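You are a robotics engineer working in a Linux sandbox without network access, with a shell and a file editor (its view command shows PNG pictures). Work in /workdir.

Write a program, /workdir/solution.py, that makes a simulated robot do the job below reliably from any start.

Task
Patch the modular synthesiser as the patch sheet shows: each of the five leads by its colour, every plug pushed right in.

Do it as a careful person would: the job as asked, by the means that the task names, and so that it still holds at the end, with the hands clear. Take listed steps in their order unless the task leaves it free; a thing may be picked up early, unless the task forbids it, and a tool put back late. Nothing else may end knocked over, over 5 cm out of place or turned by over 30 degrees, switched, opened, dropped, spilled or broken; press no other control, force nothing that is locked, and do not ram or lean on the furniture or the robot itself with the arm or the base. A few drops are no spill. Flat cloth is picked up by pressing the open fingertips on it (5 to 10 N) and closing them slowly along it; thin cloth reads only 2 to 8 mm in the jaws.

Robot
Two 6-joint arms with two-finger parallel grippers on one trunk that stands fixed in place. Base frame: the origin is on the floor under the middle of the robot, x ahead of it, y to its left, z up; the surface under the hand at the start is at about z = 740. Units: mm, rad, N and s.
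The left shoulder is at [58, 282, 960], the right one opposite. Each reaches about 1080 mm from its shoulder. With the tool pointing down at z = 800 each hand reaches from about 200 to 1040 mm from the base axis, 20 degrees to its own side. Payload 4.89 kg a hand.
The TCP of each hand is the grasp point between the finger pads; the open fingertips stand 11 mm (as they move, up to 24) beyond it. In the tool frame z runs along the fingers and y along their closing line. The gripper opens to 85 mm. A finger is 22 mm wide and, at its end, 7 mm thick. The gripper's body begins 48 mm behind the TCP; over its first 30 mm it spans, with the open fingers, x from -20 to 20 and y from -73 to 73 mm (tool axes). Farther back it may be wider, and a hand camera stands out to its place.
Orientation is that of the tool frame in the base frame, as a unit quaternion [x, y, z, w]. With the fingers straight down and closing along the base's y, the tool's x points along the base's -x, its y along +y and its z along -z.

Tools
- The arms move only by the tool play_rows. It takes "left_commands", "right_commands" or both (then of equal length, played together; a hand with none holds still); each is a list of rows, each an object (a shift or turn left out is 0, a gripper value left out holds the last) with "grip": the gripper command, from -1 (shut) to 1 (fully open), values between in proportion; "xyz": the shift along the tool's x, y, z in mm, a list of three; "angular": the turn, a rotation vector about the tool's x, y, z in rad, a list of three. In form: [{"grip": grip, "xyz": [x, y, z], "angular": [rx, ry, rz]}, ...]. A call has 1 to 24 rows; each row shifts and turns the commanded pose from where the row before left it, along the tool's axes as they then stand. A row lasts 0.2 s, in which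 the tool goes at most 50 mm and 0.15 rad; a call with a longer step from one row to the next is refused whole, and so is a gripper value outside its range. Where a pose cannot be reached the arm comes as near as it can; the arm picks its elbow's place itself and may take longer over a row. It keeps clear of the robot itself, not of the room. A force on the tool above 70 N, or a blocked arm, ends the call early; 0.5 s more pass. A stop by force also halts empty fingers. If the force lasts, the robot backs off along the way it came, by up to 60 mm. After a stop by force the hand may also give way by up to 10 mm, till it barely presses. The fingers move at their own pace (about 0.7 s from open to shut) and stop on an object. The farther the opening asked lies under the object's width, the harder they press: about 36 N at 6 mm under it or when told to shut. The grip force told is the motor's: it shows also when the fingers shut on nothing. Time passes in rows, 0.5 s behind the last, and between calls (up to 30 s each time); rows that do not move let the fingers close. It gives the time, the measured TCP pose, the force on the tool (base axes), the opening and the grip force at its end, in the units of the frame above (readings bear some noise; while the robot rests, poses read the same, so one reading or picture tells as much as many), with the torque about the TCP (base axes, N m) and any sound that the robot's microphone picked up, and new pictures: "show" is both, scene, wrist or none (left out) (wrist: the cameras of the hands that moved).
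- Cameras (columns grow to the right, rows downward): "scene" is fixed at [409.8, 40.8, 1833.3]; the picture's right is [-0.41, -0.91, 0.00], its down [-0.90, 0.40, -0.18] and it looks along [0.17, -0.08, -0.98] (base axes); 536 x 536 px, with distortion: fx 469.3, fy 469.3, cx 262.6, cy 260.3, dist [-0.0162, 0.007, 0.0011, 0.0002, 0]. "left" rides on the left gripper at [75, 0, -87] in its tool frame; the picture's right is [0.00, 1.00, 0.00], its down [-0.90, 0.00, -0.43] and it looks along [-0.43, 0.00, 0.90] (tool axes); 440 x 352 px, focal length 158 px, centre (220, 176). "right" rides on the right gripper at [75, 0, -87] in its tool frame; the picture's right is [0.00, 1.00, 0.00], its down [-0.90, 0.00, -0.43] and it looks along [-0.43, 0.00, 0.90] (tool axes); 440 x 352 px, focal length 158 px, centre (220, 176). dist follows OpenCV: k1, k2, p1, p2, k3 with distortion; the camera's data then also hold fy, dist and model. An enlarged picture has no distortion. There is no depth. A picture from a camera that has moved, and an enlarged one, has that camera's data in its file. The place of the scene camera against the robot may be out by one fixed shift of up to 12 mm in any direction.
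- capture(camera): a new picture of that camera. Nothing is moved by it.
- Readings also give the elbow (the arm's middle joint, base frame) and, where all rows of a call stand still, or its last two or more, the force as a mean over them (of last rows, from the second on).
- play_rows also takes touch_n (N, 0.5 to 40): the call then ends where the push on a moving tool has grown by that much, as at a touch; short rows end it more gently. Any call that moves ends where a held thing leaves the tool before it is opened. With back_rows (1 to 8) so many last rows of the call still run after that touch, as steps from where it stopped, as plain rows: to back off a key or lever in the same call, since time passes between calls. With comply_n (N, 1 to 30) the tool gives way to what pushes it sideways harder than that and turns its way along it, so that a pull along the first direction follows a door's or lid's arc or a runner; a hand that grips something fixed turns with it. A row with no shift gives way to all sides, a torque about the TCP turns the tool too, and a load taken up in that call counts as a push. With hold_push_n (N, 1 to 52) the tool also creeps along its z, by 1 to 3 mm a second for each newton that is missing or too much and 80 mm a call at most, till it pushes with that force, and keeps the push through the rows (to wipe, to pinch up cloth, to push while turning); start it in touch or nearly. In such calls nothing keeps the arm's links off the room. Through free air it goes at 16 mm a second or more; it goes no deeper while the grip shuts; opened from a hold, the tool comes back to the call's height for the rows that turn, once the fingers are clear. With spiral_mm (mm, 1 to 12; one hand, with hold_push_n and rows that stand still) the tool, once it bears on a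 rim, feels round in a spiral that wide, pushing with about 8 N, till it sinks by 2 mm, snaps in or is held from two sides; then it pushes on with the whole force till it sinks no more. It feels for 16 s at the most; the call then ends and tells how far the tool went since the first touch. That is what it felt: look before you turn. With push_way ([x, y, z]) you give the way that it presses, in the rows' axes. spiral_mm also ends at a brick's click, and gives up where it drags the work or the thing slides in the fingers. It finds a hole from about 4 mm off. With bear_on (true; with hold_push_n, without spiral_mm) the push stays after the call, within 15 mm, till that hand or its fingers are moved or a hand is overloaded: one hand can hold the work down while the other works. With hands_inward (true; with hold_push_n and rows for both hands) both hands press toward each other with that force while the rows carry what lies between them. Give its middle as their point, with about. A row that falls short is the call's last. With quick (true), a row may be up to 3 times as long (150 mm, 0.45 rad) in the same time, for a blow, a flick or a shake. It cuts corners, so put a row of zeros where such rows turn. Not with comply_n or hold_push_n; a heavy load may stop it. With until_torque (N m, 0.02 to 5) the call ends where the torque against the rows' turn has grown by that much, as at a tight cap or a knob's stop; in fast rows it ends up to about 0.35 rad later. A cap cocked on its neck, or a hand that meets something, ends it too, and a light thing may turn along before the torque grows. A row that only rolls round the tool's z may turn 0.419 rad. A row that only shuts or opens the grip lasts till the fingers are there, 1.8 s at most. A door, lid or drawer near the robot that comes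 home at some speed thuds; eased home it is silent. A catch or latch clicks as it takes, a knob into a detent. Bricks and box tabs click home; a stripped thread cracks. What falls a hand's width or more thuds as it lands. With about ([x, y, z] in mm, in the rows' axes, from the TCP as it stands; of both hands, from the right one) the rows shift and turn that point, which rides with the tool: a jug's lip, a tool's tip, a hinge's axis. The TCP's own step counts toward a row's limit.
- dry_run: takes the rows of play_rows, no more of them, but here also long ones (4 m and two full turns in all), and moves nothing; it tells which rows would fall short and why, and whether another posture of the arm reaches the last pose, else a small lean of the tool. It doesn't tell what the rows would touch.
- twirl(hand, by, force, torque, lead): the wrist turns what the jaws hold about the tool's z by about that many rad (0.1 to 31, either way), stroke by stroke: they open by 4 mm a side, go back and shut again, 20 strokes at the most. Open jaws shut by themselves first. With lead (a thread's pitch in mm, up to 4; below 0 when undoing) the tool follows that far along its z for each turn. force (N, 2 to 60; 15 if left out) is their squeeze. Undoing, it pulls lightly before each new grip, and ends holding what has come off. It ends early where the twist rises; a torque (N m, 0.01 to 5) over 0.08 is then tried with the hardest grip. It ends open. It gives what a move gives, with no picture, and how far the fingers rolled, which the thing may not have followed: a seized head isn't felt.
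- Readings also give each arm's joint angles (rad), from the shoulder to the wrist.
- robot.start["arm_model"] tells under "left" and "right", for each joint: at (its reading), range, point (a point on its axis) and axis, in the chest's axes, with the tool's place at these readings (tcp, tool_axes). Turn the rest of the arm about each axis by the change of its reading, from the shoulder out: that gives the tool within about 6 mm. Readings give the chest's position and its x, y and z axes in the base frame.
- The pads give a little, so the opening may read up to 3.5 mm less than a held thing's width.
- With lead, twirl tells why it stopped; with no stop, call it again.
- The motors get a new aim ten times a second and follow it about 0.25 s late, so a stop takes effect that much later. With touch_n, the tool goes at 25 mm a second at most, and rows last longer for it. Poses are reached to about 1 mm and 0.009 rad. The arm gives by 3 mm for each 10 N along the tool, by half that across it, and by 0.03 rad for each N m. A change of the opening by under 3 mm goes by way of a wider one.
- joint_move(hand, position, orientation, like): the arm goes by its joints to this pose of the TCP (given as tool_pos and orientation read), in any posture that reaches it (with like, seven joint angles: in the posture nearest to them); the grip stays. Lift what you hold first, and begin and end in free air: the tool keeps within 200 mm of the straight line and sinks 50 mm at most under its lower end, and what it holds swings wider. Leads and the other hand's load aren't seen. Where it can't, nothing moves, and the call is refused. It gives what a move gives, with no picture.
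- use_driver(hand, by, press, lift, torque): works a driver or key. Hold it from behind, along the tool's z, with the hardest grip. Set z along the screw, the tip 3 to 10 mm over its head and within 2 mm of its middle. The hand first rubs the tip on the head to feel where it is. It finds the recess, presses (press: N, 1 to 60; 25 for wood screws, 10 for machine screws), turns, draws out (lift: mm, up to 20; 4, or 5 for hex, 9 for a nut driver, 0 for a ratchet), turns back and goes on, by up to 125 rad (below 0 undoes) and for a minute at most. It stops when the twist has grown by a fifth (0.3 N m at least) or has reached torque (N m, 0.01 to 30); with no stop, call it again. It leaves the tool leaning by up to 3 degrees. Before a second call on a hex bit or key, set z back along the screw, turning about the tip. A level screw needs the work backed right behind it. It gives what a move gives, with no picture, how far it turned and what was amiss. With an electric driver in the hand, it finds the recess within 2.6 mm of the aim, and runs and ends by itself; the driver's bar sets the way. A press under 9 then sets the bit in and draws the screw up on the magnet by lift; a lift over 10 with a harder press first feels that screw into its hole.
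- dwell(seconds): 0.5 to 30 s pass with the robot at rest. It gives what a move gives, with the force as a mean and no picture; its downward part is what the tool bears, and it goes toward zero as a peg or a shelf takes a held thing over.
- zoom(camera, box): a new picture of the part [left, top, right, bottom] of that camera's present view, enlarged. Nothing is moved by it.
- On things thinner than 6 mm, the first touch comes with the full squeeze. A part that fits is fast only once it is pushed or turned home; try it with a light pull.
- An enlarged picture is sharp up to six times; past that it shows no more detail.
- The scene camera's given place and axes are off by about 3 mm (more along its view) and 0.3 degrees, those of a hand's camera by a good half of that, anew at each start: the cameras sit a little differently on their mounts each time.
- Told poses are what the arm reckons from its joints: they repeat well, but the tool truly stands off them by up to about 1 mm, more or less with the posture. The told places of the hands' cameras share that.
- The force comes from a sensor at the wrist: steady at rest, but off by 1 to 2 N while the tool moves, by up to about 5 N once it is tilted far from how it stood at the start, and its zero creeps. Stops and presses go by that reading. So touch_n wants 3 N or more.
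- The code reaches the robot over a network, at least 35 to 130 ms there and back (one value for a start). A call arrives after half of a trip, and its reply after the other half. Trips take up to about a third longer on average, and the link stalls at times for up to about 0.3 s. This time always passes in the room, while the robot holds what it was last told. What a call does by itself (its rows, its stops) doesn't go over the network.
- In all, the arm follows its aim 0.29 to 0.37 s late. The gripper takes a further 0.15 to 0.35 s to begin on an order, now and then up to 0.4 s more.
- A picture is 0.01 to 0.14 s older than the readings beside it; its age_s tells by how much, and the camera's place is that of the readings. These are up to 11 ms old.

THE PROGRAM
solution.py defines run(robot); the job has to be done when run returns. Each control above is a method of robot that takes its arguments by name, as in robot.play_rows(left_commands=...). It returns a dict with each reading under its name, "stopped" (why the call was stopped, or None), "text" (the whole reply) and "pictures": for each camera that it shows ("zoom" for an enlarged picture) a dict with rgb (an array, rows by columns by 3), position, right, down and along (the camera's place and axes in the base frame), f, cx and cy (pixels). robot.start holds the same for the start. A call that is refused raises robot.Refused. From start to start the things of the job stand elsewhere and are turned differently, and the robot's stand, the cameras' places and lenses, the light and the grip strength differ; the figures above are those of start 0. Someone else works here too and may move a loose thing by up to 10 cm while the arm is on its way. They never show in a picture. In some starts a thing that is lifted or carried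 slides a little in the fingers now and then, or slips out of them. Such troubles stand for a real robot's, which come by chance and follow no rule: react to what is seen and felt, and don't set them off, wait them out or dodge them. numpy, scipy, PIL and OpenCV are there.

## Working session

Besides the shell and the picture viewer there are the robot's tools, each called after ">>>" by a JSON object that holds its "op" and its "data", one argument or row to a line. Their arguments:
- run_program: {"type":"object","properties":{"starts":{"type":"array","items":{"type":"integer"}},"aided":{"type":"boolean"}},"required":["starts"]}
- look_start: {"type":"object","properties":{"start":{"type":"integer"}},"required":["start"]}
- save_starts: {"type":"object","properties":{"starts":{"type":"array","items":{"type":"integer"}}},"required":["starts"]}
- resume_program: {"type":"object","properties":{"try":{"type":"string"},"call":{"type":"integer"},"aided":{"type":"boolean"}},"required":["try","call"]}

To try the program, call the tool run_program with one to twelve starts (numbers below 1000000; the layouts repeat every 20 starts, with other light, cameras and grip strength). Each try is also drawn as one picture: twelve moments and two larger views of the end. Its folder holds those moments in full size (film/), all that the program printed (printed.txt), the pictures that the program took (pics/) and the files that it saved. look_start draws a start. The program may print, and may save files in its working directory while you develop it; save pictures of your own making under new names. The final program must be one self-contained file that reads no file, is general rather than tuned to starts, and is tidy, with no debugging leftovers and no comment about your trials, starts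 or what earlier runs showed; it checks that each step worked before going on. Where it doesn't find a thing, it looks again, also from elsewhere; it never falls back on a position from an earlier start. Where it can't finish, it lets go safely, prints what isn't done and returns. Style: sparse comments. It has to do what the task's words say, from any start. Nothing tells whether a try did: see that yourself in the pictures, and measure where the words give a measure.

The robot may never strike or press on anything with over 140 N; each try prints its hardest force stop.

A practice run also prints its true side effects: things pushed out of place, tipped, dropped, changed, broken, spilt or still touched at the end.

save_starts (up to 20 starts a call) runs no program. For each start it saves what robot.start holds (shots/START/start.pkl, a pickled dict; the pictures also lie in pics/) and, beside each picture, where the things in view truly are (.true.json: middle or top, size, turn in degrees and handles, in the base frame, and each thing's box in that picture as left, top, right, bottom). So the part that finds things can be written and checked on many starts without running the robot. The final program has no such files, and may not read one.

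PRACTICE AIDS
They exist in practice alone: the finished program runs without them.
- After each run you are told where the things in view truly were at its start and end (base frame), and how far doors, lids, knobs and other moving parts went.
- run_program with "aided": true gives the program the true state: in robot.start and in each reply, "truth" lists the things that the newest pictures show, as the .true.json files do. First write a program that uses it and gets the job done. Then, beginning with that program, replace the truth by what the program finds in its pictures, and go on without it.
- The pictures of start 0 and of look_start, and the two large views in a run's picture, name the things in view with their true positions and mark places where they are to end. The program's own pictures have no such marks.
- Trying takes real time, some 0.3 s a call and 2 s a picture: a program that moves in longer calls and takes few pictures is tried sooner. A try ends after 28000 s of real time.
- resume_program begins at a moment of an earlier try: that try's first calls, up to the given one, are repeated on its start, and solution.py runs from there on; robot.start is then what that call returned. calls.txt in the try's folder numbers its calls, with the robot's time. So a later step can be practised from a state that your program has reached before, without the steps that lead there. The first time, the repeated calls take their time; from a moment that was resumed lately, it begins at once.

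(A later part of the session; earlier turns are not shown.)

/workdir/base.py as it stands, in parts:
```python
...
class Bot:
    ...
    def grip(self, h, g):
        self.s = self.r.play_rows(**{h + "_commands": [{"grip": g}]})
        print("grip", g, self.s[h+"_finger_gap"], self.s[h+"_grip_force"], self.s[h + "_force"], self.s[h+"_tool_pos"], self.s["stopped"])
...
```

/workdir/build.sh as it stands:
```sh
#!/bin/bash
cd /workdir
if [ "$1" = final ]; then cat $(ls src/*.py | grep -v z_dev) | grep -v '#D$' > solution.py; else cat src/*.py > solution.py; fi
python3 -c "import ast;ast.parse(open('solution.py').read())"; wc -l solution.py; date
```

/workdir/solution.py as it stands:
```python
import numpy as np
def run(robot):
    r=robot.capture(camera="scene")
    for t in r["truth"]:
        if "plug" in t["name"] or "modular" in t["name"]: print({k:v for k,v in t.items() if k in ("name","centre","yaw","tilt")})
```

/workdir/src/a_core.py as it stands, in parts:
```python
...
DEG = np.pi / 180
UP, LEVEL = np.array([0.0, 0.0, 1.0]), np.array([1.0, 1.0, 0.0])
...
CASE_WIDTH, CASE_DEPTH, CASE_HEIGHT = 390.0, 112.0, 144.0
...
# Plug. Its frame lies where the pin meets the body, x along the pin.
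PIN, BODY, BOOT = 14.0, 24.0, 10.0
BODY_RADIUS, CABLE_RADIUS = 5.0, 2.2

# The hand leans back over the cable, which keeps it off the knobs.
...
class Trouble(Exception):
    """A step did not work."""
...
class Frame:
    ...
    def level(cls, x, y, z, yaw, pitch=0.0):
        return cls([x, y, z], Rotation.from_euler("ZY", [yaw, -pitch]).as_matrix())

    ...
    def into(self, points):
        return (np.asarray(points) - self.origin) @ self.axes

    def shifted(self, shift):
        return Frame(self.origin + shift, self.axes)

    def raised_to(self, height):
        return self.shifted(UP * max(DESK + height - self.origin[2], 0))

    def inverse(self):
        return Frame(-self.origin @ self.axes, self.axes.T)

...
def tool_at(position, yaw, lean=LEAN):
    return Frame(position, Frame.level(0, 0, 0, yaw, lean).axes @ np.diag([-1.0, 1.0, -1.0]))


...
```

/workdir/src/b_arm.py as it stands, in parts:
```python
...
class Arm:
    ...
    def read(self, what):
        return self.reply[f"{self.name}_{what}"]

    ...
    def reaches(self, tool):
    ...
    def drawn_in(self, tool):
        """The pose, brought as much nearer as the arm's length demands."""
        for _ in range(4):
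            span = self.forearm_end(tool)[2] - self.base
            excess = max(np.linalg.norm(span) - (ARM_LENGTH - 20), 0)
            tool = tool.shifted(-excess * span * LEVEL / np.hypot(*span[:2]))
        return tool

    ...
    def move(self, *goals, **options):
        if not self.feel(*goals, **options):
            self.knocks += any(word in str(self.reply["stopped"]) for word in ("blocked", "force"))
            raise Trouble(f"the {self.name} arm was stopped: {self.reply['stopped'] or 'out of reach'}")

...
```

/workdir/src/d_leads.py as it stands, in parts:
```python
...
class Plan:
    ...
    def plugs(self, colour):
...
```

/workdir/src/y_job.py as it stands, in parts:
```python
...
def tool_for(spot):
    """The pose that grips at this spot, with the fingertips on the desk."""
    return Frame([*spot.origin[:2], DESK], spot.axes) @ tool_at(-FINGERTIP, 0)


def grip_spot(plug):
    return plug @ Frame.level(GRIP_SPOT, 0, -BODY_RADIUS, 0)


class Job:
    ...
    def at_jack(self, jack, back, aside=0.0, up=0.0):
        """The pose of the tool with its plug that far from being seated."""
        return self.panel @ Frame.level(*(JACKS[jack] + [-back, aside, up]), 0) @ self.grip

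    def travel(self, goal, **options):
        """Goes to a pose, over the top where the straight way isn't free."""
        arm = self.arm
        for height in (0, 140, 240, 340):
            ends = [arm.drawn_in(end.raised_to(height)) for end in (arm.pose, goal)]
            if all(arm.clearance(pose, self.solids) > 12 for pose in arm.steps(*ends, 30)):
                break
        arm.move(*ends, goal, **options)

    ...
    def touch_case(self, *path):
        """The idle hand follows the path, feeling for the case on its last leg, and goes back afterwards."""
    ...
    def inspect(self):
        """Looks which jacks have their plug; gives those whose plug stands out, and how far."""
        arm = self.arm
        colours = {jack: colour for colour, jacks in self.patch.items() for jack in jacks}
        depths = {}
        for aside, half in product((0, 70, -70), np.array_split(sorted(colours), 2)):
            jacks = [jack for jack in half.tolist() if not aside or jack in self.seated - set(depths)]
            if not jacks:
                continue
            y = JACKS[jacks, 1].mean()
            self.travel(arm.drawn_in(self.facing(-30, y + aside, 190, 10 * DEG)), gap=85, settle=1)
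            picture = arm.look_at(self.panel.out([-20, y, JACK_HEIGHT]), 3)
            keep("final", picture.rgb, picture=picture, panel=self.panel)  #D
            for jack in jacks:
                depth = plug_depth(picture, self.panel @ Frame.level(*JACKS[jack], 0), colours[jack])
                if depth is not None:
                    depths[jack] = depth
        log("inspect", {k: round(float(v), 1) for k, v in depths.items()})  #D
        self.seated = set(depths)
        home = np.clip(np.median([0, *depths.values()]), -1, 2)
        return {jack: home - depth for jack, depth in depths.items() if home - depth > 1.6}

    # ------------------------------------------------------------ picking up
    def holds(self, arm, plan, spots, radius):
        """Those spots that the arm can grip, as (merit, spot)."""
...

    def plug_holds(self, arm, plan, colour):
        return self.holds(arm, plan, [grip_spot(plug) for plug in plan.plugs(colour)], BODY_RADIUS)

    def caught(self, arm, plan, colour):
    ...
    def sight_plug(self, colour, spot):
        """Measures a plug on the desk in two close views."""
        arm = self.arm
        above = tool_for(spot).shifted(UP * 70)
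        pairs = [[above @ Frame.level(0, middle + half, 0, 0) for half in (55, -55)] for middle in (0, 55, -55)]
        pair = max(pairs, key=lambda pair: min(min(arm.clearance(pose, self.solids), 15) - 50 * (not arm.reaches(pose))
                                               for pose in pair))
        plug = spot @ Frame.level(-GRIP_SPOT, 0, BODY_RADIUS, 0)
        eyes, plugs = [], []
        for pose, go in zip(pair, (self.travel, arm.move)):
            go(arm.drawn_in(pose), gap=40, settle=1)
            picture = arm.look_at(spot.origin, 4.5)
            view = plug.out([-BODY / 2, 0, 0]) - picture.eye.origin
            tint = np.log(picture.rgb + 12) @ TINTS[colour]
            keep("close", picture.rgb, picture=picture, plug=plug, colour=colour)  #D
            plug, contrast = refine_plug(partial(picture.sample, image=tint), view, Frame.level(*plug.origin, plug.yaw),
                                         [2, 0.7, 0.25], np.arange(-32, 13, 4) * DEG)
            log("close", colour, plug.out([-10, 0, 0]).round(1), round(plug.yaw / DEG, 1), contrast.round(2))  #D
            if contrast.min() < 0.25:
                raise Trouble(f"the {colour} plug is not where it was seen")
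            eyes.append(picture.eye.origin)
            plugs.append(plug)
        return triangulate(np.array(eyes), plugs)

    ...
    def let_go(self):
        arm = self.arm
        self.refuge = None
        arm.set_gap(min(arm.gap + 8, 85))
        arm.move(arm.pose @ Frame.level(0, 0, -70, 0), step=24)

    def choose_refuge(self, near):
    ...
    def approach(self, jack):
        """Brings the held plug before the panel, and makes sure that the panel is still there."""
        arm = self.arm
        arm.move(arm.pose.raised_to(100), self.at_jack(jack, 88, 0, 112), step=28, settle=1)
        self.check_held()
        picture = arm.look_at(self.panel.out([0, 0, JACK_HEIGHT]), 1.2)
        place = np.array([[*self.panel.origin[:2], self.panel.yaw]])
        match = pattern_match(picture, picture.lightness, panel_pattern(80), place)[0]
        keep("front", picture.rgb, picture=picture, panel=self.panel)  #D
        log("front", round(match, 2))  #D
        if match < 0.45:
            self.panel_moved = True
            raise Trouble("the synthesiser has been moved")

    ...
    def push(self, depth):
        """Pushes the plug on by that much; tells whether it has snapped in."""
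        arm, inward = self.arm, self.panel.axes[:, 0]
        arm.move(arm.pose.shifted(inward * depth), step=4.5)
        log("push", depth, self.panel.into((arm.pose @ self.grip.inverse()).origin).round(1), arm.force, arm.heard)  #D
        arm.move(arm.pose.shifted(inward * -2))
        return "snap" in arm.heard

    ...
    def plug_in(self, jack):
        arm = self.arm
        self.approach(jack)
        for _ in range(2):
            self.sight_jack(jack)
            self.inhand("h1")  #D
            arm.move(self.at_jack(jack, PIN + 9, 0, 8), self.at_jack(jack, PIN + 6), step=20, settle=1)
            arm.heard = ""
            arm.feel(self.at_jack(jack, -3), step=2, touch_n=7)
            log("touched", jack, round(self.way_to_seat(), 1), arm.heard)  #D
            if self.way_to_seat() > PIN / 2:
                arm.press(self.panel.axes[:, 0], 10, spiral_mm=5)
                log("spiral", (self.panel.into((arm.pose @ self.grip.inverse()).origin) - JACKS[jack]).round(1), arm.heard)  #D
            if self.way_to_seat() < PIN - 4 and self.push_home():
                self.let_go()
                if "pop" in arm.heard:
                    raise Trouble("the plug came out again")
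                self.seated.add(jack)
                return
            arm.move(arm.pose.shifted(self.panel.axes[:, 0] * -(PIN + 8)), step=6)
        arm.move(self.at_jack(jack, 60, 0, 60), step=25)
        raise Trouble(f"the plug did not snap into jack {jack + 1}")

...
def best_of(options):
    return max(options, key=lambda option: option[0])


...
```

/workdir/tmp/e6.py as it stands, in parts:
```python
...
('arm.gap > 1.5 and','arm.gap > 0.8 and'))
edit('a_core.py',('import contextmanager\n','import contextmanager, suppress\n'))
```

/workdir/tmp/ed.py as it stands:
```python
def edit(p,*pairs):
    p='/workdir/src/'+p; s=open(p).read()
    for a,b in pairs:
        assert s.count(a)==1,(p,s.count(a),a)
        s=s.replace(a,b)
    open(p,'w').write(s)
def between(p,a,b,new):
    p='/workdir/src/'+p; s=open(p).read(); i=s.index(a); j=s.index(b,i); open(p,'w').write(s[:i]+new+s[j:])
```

>>> {"op": "resume_program", "data": {
  "try": "026_start1813",
  "call": 367,
  "aided": true
}}

```text
start 1813: the program ran to its end; ended at 575 s after 1 calls; force stops 0; side effects: none; picture: runs/028_start1813/film.png
truly, at the start (base frame, mm): yellow patch lead middle [507.0, -143.0, 742.0]; yellow patch plug middle [621.0, -137.0, 745.0], turned 84.0 degrees; yellow patch plug middle [616.0, -174.0, 745.0], turned 84.0 degrees; green patch lead middle [501.0, 367.0, 742.0]; green patch plug middle [579.0, 449.0, 745.0], turned 127.0 degrees; green patch plug middle [602.0, 418.0, 745.0], turned 127.0 degrees; blue patch lead middle [453.0, -358.0, 742.0]; blue patch plug middle [554.0, -304.0, 745.0], turned 109.0 degrees; blue patch plug middle [566.0, -340.0, 745.0], turned 109.0 degrees; red patch lead middle [655.0, 368.0, 742.0];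 white patch lead middle [550.0, -261.0, 742.0]; white patch plug middle [654.0, -214.0, 745.0], turned 105.0 degrees; white patch plug middle [663.0, -251.0, 745.0], turned 105.0 degrees; modular synthesiser middle [640.0, 82.0, 812.0], turned -91.0 degrees
truly, at the end (base frame, mm): yellow patch lead middle [478.0, 224.0, 765.0]; yellow patch plug middle [582.0, 250.0, 782.0], turned -90.0 degrees; yellow patch plug middle [581.0, 189.0, 782.0], turned -91.0 degrees; green patch lead middle [482.0, 156.0, 772.0]; green patch plug middle [581.0, 128.0, 782.0], turned 89.0 degrees; green patch plug middle [582.0, 220.0, 782.0], turned -91.0 degrees; blue patch lead middle [474.0, 88.0, 773.0]; blue patch plug middle [581.0, 159.0, 782.0], turned 90.0 degrees; blue patch plug middle [580.0, 6.0, 782.0], turned 89.0 degrees; red patch lead middle [477.0, 88.0, 770.0]; white patch lead middle [471.0, 11.0, 761.0]; white patch plug middle [579.0, -24.0, 782.0], turned 89.0 degrees; red mixer knob middle [490.0, 615.0, 749.0], turned -156.0 degrees; blue mixer knob middle [490.0, 562.0, 749.0], turned -147.0 degrees; walnut side panel middle [575.0, 667.0, 767.0], turned -89.0 degrees; yellow mixer knob middle [545.0, 615.0, 749.0], turned -41.0 degrees
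{'name': 'yellow patch plug', 'centre': [582.0, 250.0, 782.0], 'yaw': -90.0, 'tilt': 90}
{'name': 'yellow patch plug', 'centre': [581.0, 189.0, 782.0], 'yaw': -91.0, 'tilt': 90}
{'name': 'green patch plug', 'centre': [581.0, 128.0, 782.0], 'yaw': 89.0, 'tilt': 90}
{'name': 'green patch plug', 'centre': [582.0, 220.0, 782.0], 'yaw': -91.0, 'tilt': 90}
{'name': 'blue patch plug', 'centre': [581.0, 159.0, 782.0], 'yaw': 90.0, 'tilt': 91}
{'name': 'blue patch plug', 'centre': [580.0, 6.0, 782.0], 'yaw': 89.0, 'tilt': 90}
{'name': 'white patch plug', 'centre': [580.0, 37.0, 782.0], 'yaw': 89.0, 'tilt': 90}
{'name': 'white patch plug', 'centre': [579.0, -24.0, 782.0], 'yaw': 89.0, 'tilt': 90}
```

```bash
cd /workdir && cp old/solution_026.py solution.py; ls runs/026_start1813/pics | tail -4; python3 - <<'E'
import cv2,glob,numpy as np
fs=sorted(glob.glob('/workdir/runs/026_start1813/pics/*zoom.png'))[-2:]
ims=[cv2.resize(cv2.imread(f)[::-1,::-1],None,fx=1.7,fy=1.7,interpolation=cv2.INTER_CUBIC) for f in fs]
print(ims[0].shape)
cv2.imwrite('/workdir/tmp/m.png',np.hstack(ims))
E
grep -h "inspect" runs/02[0-5]_*/log.txt | cut -c1-170 | tail -50
```

```text
402_zoom.json
402_zoom.png
405_zoom.json
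405_zoom.png
(598, 748, 3)
[294 309s/379] inspect {1: 0.7, 3: 0.6, 4: 0.3, 5: 0.4, 6: 0.9, 7: 0.4, 8: 1.1}
[407 454s/579] inspect {0: -0.2, 1: -0.4, 2: -0.8, 3: -0.2, 4: -0.4, 5: -1.0, 6: -0.5, 7: -0.4, 8: -0.0, 9: -0.2}
[345 428s/498] inspect {0: 0.5, 1: 0.2, 2: 0.4, 3: 0.5, 4: 0.5, 5: 1.0, 6: 0.9, 7: 1.0, 8: 1.0, 9: 0.5}
[240 276s/302] inspect {1: 0.0, 2: 0.2, 4: -0.0, 5: -0.3, 6: -0.3}
[439 499s/574] inspect {0: 0.6, 1: 0.4, 2: 0.6, 3: 0.7, 4: 0.5, 5: -0.3, 6: -0.3, 7: -0.0, 8: -0.3}
[488 567s/679] inspect {0: 0.7, 1: 0.5, 2: 0.7, 3: 0.8, 4: 0.6, 5: 0.1, 6: -0.0, 7: 0.2, 8: 0.0, 9: 0.2}
[554 671s/803] inspect {0: -0.6, 1: -0.4, 2: -0.3, 3: -0.2, 4: -0.7, 5: -0.5, 6: -0.5, 7: -0.4, 8: -0.7, 9: -0.3}
[99 96s/99] inspect {6: 0.1}
[488 556s/620] inspect {0: -0.2, 2: -0.6, 3: 0.1, 4: 0.6, 5: 0.8, 6: 0.6, 7: 0.7, 8: 1.0, 9: -0.2}
[530 602s/683] inspect {0: -0.5, 2: -0.9, 3: -0.1, 4: -0.3, 5: 0.5, 6: 0.4, 7: 0.4, 8: 0.7, 9: -0.4}
[580 672s/786] inspect {0: -0.0, 1: 0.6, 2: -0.4, 3: 0.4, 4: 0.6, 5: 0.9, 6: 0.7, 7: 0.8, 8: 1.0, 9: -0.1}
[240 204s/204] inspect {6: -0.1}
[604 634s/728] inspect {0: -0.5, 1: 0.0, 2: 0.0, 3: 0.2, 4: 0.3, 5: -0.6, 6: -0.5, 7: -0.7, 8: -0.3, 9: -0.6}
[96 95s/98] inspect {4: -0.9}
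[129 124s/126] inspect {}
[701 836s/1015] inspect {0: -2.2, 1: -2.2, 2: -2.2, 3: -1.7, 4: -2.3, 5: -1.5, 6: -1.6, 7: -2.0, 8: -1.5, 9: -1.4}
[611 720s/791] inspect {0: -0.3, 1: -0.1, 2: 0.1, 3: 0.4, 4: 0.7, 5: 0.6, 6: 1.1, 7: 1.3, 8: 1.5, 9: 1.8}
[107 108s/97] inspect {4: 0.3}
[235 248s/228] inspect {3: 0.2}
[660 766s/888] inspect {0: 1.3, 1: 0.3, 2: 1.0, 3: 1.1, 4: 0.3, 5: 0.2, 6: 0.3, 7: 0.3, 8: 0.5, 9: 0.6}
[55 85s/85] inspect {}
[211 335s/342] inspect {1: 0.3, 5: 0.2, 6: 0.2}
[301 480s/486] inspect {1: 0.3, 4: 0.5, 5: 0.5, 6: 0.4}
[492 771s/809] inspect {0: 0.5, 1: 0.7, 2: -3.9, 3: 0.6, 4: 0.8, 5: 0.6, 6: 0.4, 7: 0.1, 8: 0.4, 9: 0.4}
[504 786s/822] inspect {0: 0.3, 1: 0.4, 2: 0.6, 3: 0.3, 4: 0.5, 5: 0.7, 6: 0.6, 7: 0.2, 8: 0.6, 9: 0.5}
[141 189s/207] inspect {1: 0.1, 4: 0.1, 6: 0.1}
[251 325s/352] inspect {1: 0.1, 3: 0.0, 4: -0.1, 5: 0.6, 6: 0.5}
[382 505s/551] inspect {1: 0.0, 3: 0.1, 4: 0.2, 5: 0.2, 6: 0.2, 7: 0.3, 8: 0.3, 9: 0.4}
[448 593s/654] inspect {0: 0.6, 1: 0.4, 2: 0.3, 3: 0.5, 4: 0.4, 5: 0.3, 6: 0.3, 7: 0.4, 8: 0.4, 9: 0.4}
[221 331s/358] inspect {1: 0.0, 4: -4.7, 5: -0.4, 6: -0.3}
[415 587s/644] inspect {0: 0.6, 1: 0.6, 2: 0.6, 4: 0.9, 5: 0.3, 6: 0.5, 7: 0.3, 9: 0.3}
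[472 658s/724] inspect {0: 0.5, 1: 0.2, 2: 0.4, 4: 0.4, 5: 0.1, 6: 0.2, 7: -0.1, 9: -0.2}
[543 760s/837] inspect {0: 0.5, 1: 0.2, 2: 0.4, 3: -0.1, 4: 0.4, 5: 0.4, 6: 0.5, 7: 0.1, 8: 0.5, 9: -0.0}
[193 264s/288] inspect {1: 0.3, 4: 0.6, 5: 0.8, 6: 0.7}
[181 264s/262] inspect {1: 0.9, 4: 0.4, 5: 0.3, 6: 0.7}
[347 523s/528] inspect {0: 0.4, 1: 0.2, 2: -3.5, 4: -0.3, 5: -0.2, 6: -0.0, 7: 0.1, 9: -0.3}
[453 649s/641] inspect {0: -0.0, 1: -0.2, 2: 0.0, 3: -0.3, 4: -0.4, 5: -0.4, 6: -0.2, 7: -0.1, 9: -0.3}
[495 706s/710] inspect {0: 0.2, 1: -0.0, 2: 0.2, 3: -0.5, 4: -0.2, 5: -0.4, 6: -0.2, 7: -0.1, 9: -0.3}
[545 788s/815] inspect {0: 0.3, 1: 0.2, 2: 0.3, 3: -0.2, 4: -0.1, 5: -0.3, 6: -0.2, 7: -0.1, 8: -0.3, 9: -0.3}
[79 111s/100] inspect {4: -4.8}
[204 295s/280] inspect {1: -1.1, 2: 0.1, 4: -0.2}
[304 472s/482] inspect {0: 0.3, 1: -1.1, 2: 0.3, 4: 0.0}
[498 756s/800] inspect {0: 1.6, 1: 0.1, 2: 1.5, 3: 1.2, 4: 1.2, 5: 0.8, 6: 0.6, 7: 0.4, 8: 0.3, 9: 0.4}
[81 119s/108] inspect {4: -0.2}
[112 164s/143] inspect {4: -0.1}
[359 560s/577] inspect {1: -0.2, 3: 0.2, 4: 0.2, 5: -0.1, 6: -0.1, 8: 0.2}
[512 793s/827] inspect {0: 0.5, 1: 0.2, 2: 0.3, 3: 0.5, 4: 0.6, 5: 0.8, 6: 0.7, 7: 0.7, 8: 0.8, 9: 0.8}
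[56 77s/71] inspect {}
[474 677s/747] inspect {0: -1.6, 1: -1.2, 2: -5.2, 3: -0.1, 4: 0.2, 5: 0.3, 6: 0.6, 7: 0.9, 8: 1.0, 9: 1.4}
[505 722s/805] inspect {0: 3.9, 1: 3.4, 2: 3.5, 3: 3.6, 4: 3.4, 5: 3.2, 6: 3.0, 7: 2.9, 8: 2.5, 9: 2.6}
```

View /workdir/tmp/m.png

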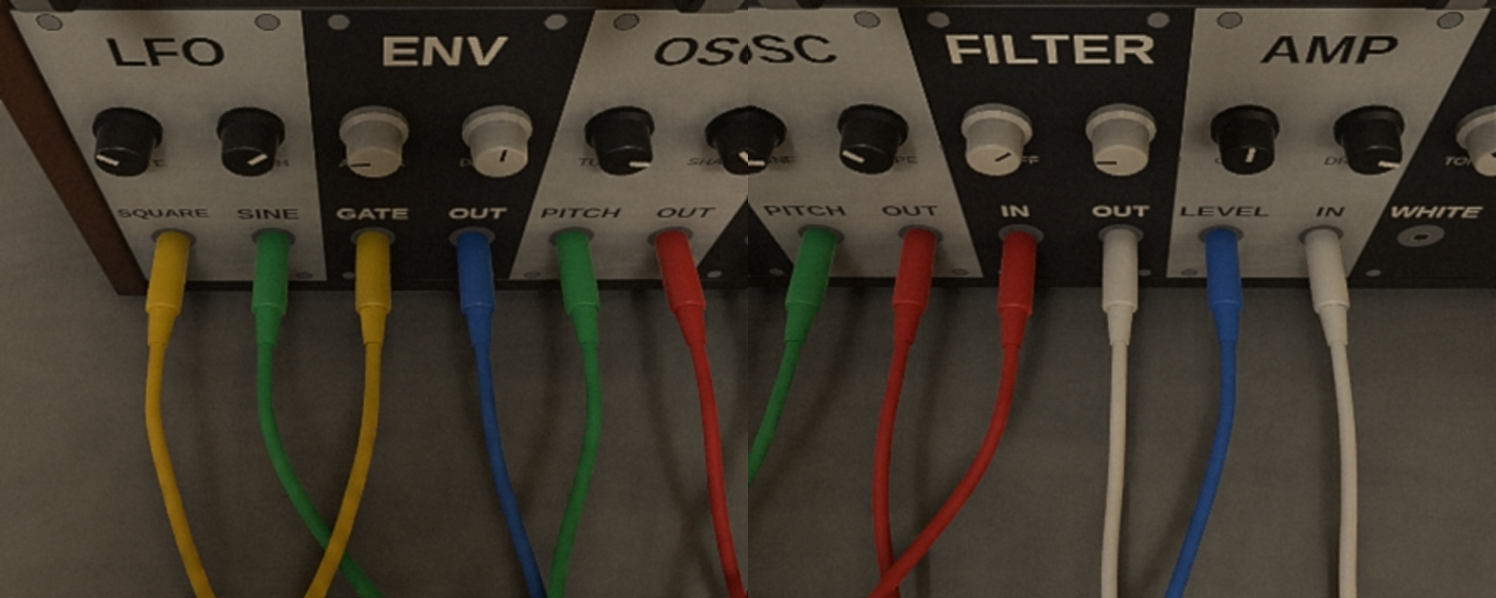

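```bash
cd /workdir && grep -n "touched\|push \|inspect\|== " runs/025_start69/log.txt | cut -c1-150 | head -40; echo; grep -h "push " runs/02[0-5]_*/log.txt | grep -v again | python3 -c "
import sys,re,numpy as np
R=[]
for l in sys.stdin:
    m=re.search(r'push ([\d.]+) \[\s*(\S+)\s+(\S+)\s+(\S+)\s*\] \[\s*(\S+)\s+(\S+)\s+(\S+?)\s*\](.*)',l)
    if m: R.append([float(x) for x in m.groups()[:7]]+['snap' in m.group(8)])
R=np.array(R); print(len(R))
for d in (8.5,4.5):
  for s in (1,0):
    r=R[(R[:,0]==d)&(R[:,7]==s)]
    if len(r): print(d,s,len(r),'x',np.percentile(r[:,1],[0,5,25,50,75,95,100]).round(1),'F',np.percentile(r[:,4],[0,5,25,50,75,95,100]).round(1))
"
```

```text
34:[27 19s/20] == begin green left True 8.5 [824. 393. 740.] -4
63:[46 69s/69] touched 4 5.2  
65:[47 70s/70] push 8.5 [-0.4 45.9 41.8] [-8.  -0.3  0.6]   snap
69:[50 75s/73] == finish green 1
88:[64 91s/83] == MOVED -7.0 -42.0 4
108:[81 119s/108] inspect {4: -0.2}
109:[81 119s/108] == finish green 1
128:[95 135s/118] == MOVED -18.0 20.0 1
148:[112 164s/143] inspect {4: -0.1}
149:[112 164s/143] == finish green 1
178:[133 190s/167] touched 1 6.0  
180:[134 192s/169] push 8.5 [ -0.9 138.1  42. ] [-9.5  1.6  1.5]   
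183:[136 194s/171] push 4.5 [  1.3 138.2  41.9] [-8.2  0.1  1.2]     
190:[142 206s/186] push 4.5 [  2.8 138.2  41.5] [-8.2 -0.3  0.7]       snap
205:[159 219s/204] == begin red left False -5.9 [829. 332. 744.] -149
236:[191 302s/313] == begin red left True 11.1 [520. 142. 740.] 100
266:[211 352s/367] touched 6 5.6  
268:[212 353s/368] push 8.5 [ -1.3 -15.8  41.5] [-10.2   1.1   1.2]   snap
272:[215 357s/372] == finish red 5
301:[236 382s/397] touched 5 5.0  
303:[237 384s/399] push 8.5 [ 0.1 14.8 42.2] [-8.7 -1.1  1.7]   snap
338:[269 403s/420] == begin blue right True 8.5 [ 746. -328.  740.] 8
367:[288 454s/472] touched 3 6.1  
369:[289 456s/473] push 8.5 [-1.8 76.6 41.5] [-8.  -1.7  1.5]   snap
373:[292 460s/477] == finish blue 8
402:[313 487s/505] touched 8 5.3  
404:[314 488s/507] push 8.5 [ -0.9 -75.3  42. ] [-9.2 -0.4  0.3]   snap
426:[330 495s/518] == begin white right True 8.4 [ 782. -228.  740.] 23
441:[339 509s/525] == MOVED -53.0 -6.0 -4
465:[359 560s/577] inspect {1: -0.2, 3: 0.2, 4: 0.2, 5: -0.1, 6: -0.1, 8: 0.2}
480:[372 563s/585] == begin yellow left True 7.1 [ 667. -180.  740.] 29
512:[394 621s/638] touched 2 2.8  
514:[395 622s/640] push 8.5 [  1.2 106.4  41.7] [-8.2  0.3  1.7]   snap
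518:[398 626s/643] == finish yellow 0
547:[419 652s/671] touched 0 4.5  
549:[420 654s/673] push 8.5 [  0.2 167.2  41.4] [-9.3 -2.2  1.9]   snap
555:[436 660s/684] == begin white left False -7.8 [426.  57. 744.] -11
577:[459 706s/731] == begin white left True 9.6 [449. 187. 740.] 41
607:[479 753s/783] touched 9 5.3  
609:[480 754s/785] push 8.5 [  -0.8 -107.    41.3] [-8.6  1.   1.6]   snap

569
8.5 1 311 x [-4.4 -2.1 -1.2 -0.6  0.   1.1  3.3] F [-22.7 -16.   -9.9  -9.1  -8.5  -7.6  -5.8]
8.5 0 5 x [-6.  -5.5 -3.5 -0.9 -0.4  1.   1.4] F [-17.4 -17.  -15.4 -13.9  -9.5  -9.3  -9.3]
4.5 1 162 x [-2.5 -1.9 -1.1 -0.4  0.3  1.5  3.4] F [-20.8 -19.9 -18.5 -13.6 -11.3  -9.6  -8.2]
4.5 0 10 x [-4.8 -4.7 -3.6 -1.1  3.8  4.7  4.7] F [-18.6 -18.6 -16.9 -13.5 -10.4  -8.7  -8.2]
```

```bash
cd /workdir && cat tmp/hold_tail.py; cat runs/02[01]_*/log.txt | grep "push \|touched" | python3 -c "
import sys,re,numpy as np
G=[]
for l in sys.stdin:
    if 'touched' in l: G.append([]); continue
    m=re.search(r'push ([\d.]+) \[\s*(\S+)\s+(\S+)\s+(\S+)\s*\] \[\s*(\S+)\s+(\S+)\s+(\S+?)\s*\](.*)',l)
    if m: G[-1].append([float(x) for x in m.groups()[:7]])
R=np.array([[g[0][4],g[1][4],g[-1][4],g[1][1]-g[0][1],g[-1][1]-g[1][1]] for g in G if len(g)>1])
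R=R[np.argsort(R[:,0])]
np.set_printoptions(suppress=True,linewidth=200)
print(R[::2].round(1).T)
"; sed -n 398,425p src/y_job.py
```

```text
_push = Job.push
_n = [0]
def push(self, depth):
    _n[0] = 0 if depth > 8 else _n[0] + 1
    return _push(self, depth if _n[0] != 1 else 3) and _n[0] == 3
Job.push = push
[[-17.9 -15.9 -11.8 -11.  -10.8 -10.7 -10.6 -10.5 -10.4 -10.2 -10.2 -10.1  -9.9  -9.9  -9.8  -9.7  -9.6  -9.6  -9.6  -9.5  -9.5  -9.4  -9.4  -9.3  -9.2  -9.2  -9.1  -9.1  -9.1  -8.9  -8.8  -8.8
   -8.7  -8.7  -8.7  -8.6  -8.3  -8.3  -8.2  -8.1  -7.5]
 [-20.  -17.7 -13.8 -13.8 -13.7 -13.4 -11.  -10.9 -11.6 -11.9 -13.  -13.8 -12.9 -12.8 -12.5 -11.7 -12.5 -10.3 -12.  -13.1 -12.5 -12.5 -11.6 -10.1 -10.7 -10.  -12.6 -11.5 -11.2 -13.3 -12.8 -10.4
   -8.8 -11.2 -12.  -12.7 -11.3 -10.   -9.5 -12.5  -9.9]
 [-19.2 -19.8 -17.8 -17.2 -19.5 -18.2 -20.  -18.5 -19.4 -20.  -18.  -18.3 -16.4 -17.2 -20.5 -17.3 -18.  -18.6 -17.8 -18.8 -12.5 -17.4 -20.7 -17.4 -17.1 -17.8 -18.9 -17.5 -17.8 -19.8 -17.2 -16.4
  -17.1 -19.1 -19.3 -18.6 -17.2 -19.  -14.8 -18.4 -16.7]
 [  0.1   0.6   0.    0.    0.3   0.1   0.    0.    0.    0.    0.    0.   -0.1   0.1   0.3   0.2  -0.1   0.5  -0.1   0.4   0.4   0.3   0.5   1.    0.1   0.1   0.    0.    0.4   0.3   0.1   0.5
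    0.2   0.4   0.4   0.1   0.1   0.3   0.7   0.    0.2]
 [  0.1   0.    0.1   1.5   0.1   0.1   0.1   0.2   0.2   0.2   0.1   0.1   0.7   0.    0.2   1.    0.1   0.1   0.2  -0.1   0.    0.4   0.2   1.3   0.1   0.    0.2   0.7   0.1  -0.1   0.3   0.6
    0.3  -0.1   0.1   0.    0.1  -0.1   1.9   0.1   0.6]]
        raise Trouble(f"jack {jack + 1} was not seen")

    def push(self, depth):
        """Pushes the plug on by that much; tells whether it has snapped in."""
        arm, inward = self.arm, self.panel.axes[:, 0]
        arm.move(arm.pose.shifted(inward * depth), step=4.5)
        log("push", depth, self.panel.into((arm.pose @ self.grip.inverse()).origin).round(1), arm.force, arm.heard)  #D
        arm.move(arm.pose.shifted(inward * -2))
        return "snap" in arm.heard

    def push_home(self):
        """Pushes gently, since the case stands loose, and harder only while the other hand holds it down."""
        if self.push(8.5) or self.push(4.5):
            return True
        side = self.idle.side
        y = np.clip(self.panel.into(self.arm.pose.origin)[1] + 200 * side, -165, 165)
        path = [tool_at(self.panel.out([x, y + aside * side, CASE_HEIGHT + z]), self.panel.yaw - 60 * DEG * side)
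                for x, aside, z in ((0, 100, 130), (60, 0, 45), (60, 0, 18))]
        with suppress(Trouble), self.touch_case(*path) as helper:
            helper.move(helper.pose.shifted(UP * -9), step=4)
            return self.push(4.5) or self.push(4.5)
        return False

    def way_to_seat(self):
        return -self.panel.into((self.arm.pose @ self.grip.inverse()).origin)[0]

    def plug_in(self, jack):
        arm = self.arm
```

```bash
cd /workdir && grep "inspect {" runs/0[12][0-9]_*/log.txt | python3 -c "
import sys,re,numpy as np
A=[]
for l in sys.stdin:
    d=eval(l[l.index('{'):])
    out={}
    for k,v in d.items():
        if v is None: continue
        near=[x for j,x in d.items() if abs(j-k)<=2 and x is not None]
        r=max(np.median(near),-1.7)-v
        A.append(r)
        if r>0.65: out[k]=round(float(r),1)
    if out: print(l.split('/')[1],len(d),out)
print(len(A),np.histogram(A,[-9,-1,-.5,0,.3,.5,.65,.8,.9,1,1.3,1.6,2,9]))
"
```

```text
011_start4 10 {7: 1.1}
011_start5 3 {4: 0.8}
011_start6 7 {6: 0.9}
011_start6 10 {0: 0.7, 6: 1.0}
019_start20 10 {0: 0.8}
019_start25 8 {9: 1.5}
019_start28 10 {7: 1.5}
019_start39 10 {6: 1.0}
022_start101 10 {5: 1.2}
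023_start43 9 {9: 0.9}
023_start43 9 {9: 0.8}
023_start43 10 {2: 0.8, 9: 0.9}
023_start59 10 {1: 0.8}
024_start42 10 {2: 4.5}
024_start48 4 {4: 4.3}
025_start55 8 {2: 3.5}
025_start65 1 {4: 3.1}
025_start65 4 {1: 1.4}
025_start65 10 {1: 1.2}
025_start71 10 {2: 4.0}
736 (array([  2,  11, 213, 439,  28,  20,   5,   3,   2,   5,   3,   0,   5]), array([-9.  , -1.  , -0.5 ,  0.  ,  0.3 ,  0.5 ,  0.65,  0.8 ,  0.9 ,
        1.  ,  1.3 ,  1.6 ,  2.  ,  9.  ]))
```

```bash
cd /workdir && python3 - <<'E'
import cv2,glob,numpy as np
fs=sorted(glob.glob('/workdir/runs/025_start65/k*_close.jpg'))
ims=[cv2.resize(cv2.imread(f),None,fx=.55,fy=.55,interpolation=cv2.INTER_AREA) for f in fs[:24]]
while len(ims)%6: ims.append(0*ims[0])
cv2.imwrite('/workdir/tmp/m.png',np.vstack([np.hstack(ims[i:i+6]) for i in range(0,len(ims),6)]))
E
cat tmp/ed.py
```

```text
def edit(p,*pairs):
    p='/workdir/src/'+p; s=open(p).read()
    for a,b in pairs:
        assert s.count(a)==1,(p,s.count(a),a)
        s=s.replace(a,b)
    open(p,'w').write(s)
def between(p,a,b,new):
    p='/workdir/src/'+p; s=open(p).read(); i=s.index(a); j=s.index(b,i); open(p,'w').write(s[:i]+new+s[j:])
```

View /workdir/tmp/m.png

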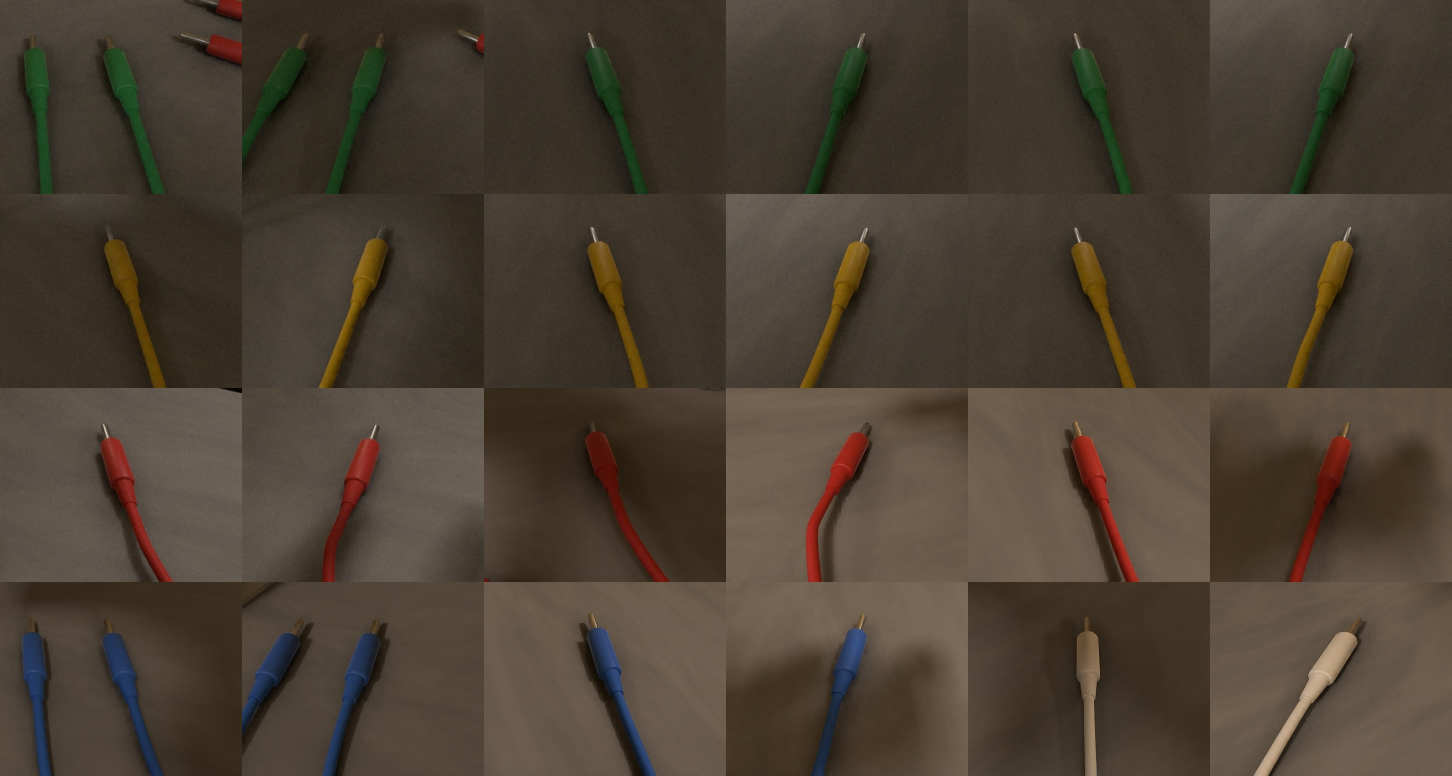

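```bash
cd /workdir && python3 - <<'E'
exec(open('tmp/ed.py').read())
edit('y_job.py',
('''    def travel(self, goal, **options):
        """Goes to a pose, over the top where the straight way isn't free."""
        arm = self.arm
        for height in (0, 140, 240, 340):
''','''    def travel(self, goal, lowest=0, **options):
        """Goes to a pose, over the top where the straight way isn't free."""
        arm = self.arm
        if arm.clearance(goal, self.solids) < 0:
            raise Trouble("there is no room for the hand")
        for height in (lowest, 140, 240, 340):
'''),
('''        home = np.clip(np.median([0, *depths.values()]), -1, 2)
        return {jack: home - depth for jack, depth in depths.items() if home - depth > 1.6}
''','''        homes = {jack: max(np.median([depths[other] for other in depths if abs(other - jack) <= 2]), -1.8)
                 for jack in depths}
        return {jack: homes[jack] - depth for jack, depth in depths.items() if homes[jack] - depth > 0.8}
'''),
('''    def plug_holds(self, arm, plan, colour):
        return self.holds(arm, plan, [grip_spot(plug) for plug in plan.plugs(colour)], BODY_RADIUS)
''','''    def viewpoints(self, arm, spot):
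        """Two free poses side by side from which the hand sees a spot; None if there are none."""
        above = tool_for(spot).shifted(UP * 70)
        options = []
        for middle in (0, 55, -55, 70, -70):
            poses = [above @ Frame.level(0, middle + aside, 0, 0) for aside in (55, 0, -55)]
            clearance = min(arm.clearance(pose, self.solids) for pose in poses)
            if clearance > 6 and all(map(arm.reaches, poses)):
                options.append((min(clearance, 15), poses[::2]))
        return best_of(options)[1] if options else None

    def plug_holds(self, arm, plan, colour):
        spots = [spot for spot in map(grip_spot, plan.plugs(colour)) if self.viewpoints(arm, spot)]
        return self.holds(arm, plan, spots, BODY_RADIUS)
'''),
('''        above = tool_for(spot).shifted(UP * 70)
        pairs = [[above @ Frame.level(0, middle + half, 0, 0) for half in (55, -55)] for middle in (0, 55, -55)]
        pair = max(pairs, key=lambda pair: min(min(arm.clearance(pose, self.solids), 15) - 50 * (not arm.reaches(pose))
                                               for pose in pair))
''',''),
('''        for pose, go in zip(pair, (self.travel, arm.move)):
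            go(arm.drawn_in(pose), gap=40, settle=1)
''','''        for pose, go in zip(self.viewpoints(arm, spot), (self.travel, arm.move)):
            go(pose, gap=26, settle=1)
'''),
('''        arm.move(arm.pose @ Frame.level(0, 0, -70, 0), step=24)
''','''        ways = arm.pose @ Frame.level(0, 0, -70, 0), arm.pose.shifted(UP * 70)
        arm.move(max(ways, key=lambda pose: min(arm.clearance(pose, self.solids), 6)), step=24)
'''),
('''        arm.move(arm.pose.raised_to(100), self.at_jack(jack, 88, 0, 112), step=28, settle=1)
''','''        self.travel(self.at_jack(jack, 88, 0, 112), lowest=100, step=28, settle=1)
'''),
('''            try:
                self.push_home()
            finally:
''','''            try:
                if self.proud[jack] > SNAP + 0.7:
                    self.push_home()
                else:
                    self.push_held(self.proud[jack] + 5.5)
            finally:
'''))
between('y_job.py','    def push(self, depth):','    def way_to_seat','''    def push(self, depth):
        """Pushes the plug on by that much and, if it snaps in, right to its seat; tells whether it did."""
        arm, inward = self.arm, self.panel.axes[:, 0]
        arm.move(arm.pose.shifted(inward * depth), step=4.5)
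        log("push", depth, self.panel.into((arm.pose @ self.grip.inverse()).origin).round(1), arm.force, arm.heard)  #D
        snapped = "snap" in arm.heard
        if snapped:
            arm.move(arm.pose.shifted(inward * SNAP))
            log("past", SNAP, self.panel.into((arm.pose @ self.grip.inverse()).origin).round(1), arm.force, arm.heard)  #D
        arm.move(arm.pose.shifted(inward * (-3 if snapped else -2)))
        return snapped

    def push_held(self, *depths):
        """Pushes while the other hand holds the case down."""
        side = self.idle.side
        y = np.clip(self.panel.into(self.arm.pose.origin)[1] + 200 * side, -165, 165)
        path = [tool_at(self.panel.out([x, y + aside * side, CASE_HEIGHT + z]), self.panel.yaw - 60 * DEG * side)
                for x, aside, z in ((0, 100, 130), (60, 0, 45), (60, 0, 18))]
        with suppress(Trouble), self.touch_case(*path) as helper:
            helper.move(helper.pose.shifted(UP * -9), step=4)
            return any(self.push(depth) for depth in depths)
        return False

    def push_home(self):
        """Pushes gently at first, since the case stands loose."""
        return self.push(8.5) or self.push(4.5) or self.push_held(4.5, 4.5)

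''')
edit('a_core.py',('''PIN, BODY, BOOT = 14.0, 24.0, 10.0
BODY_RADIUS, CABLE_RADIUS = 5.0, 2.2
''','''PIN, BODY = 14.0, 24.0
BODY_RADIUS, CABLE_RADIUS = 5.0, 2.2
SNAP = 1.5  # it snaps in this far before its seat
'''))
E
grep -n "BOOT" src/*.py; ./build.sh; cat > tmp/proud_tail.py <<'E'

_inspect = Job.inspect
_n = [0]
def inspect(self):
    proud = _inspect(self)
    if len(self.seated) == 10 and not _n[0]:
        _n[0] = 1
        rng = np.random.default_rng(int(self.arm.robot.start["pictures"]["left"]["rgb"].sum()))
        for jack in rng.choice(10, 4, replace=False).tolist(): proud.setdefault(jack, 0.9)
    return proud
Job.inspect = inspect
E
cat src/*.py tmp/proud_tail.py > solution.py
```

```text
1340 solution.py
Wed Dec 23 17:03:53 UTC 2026
```

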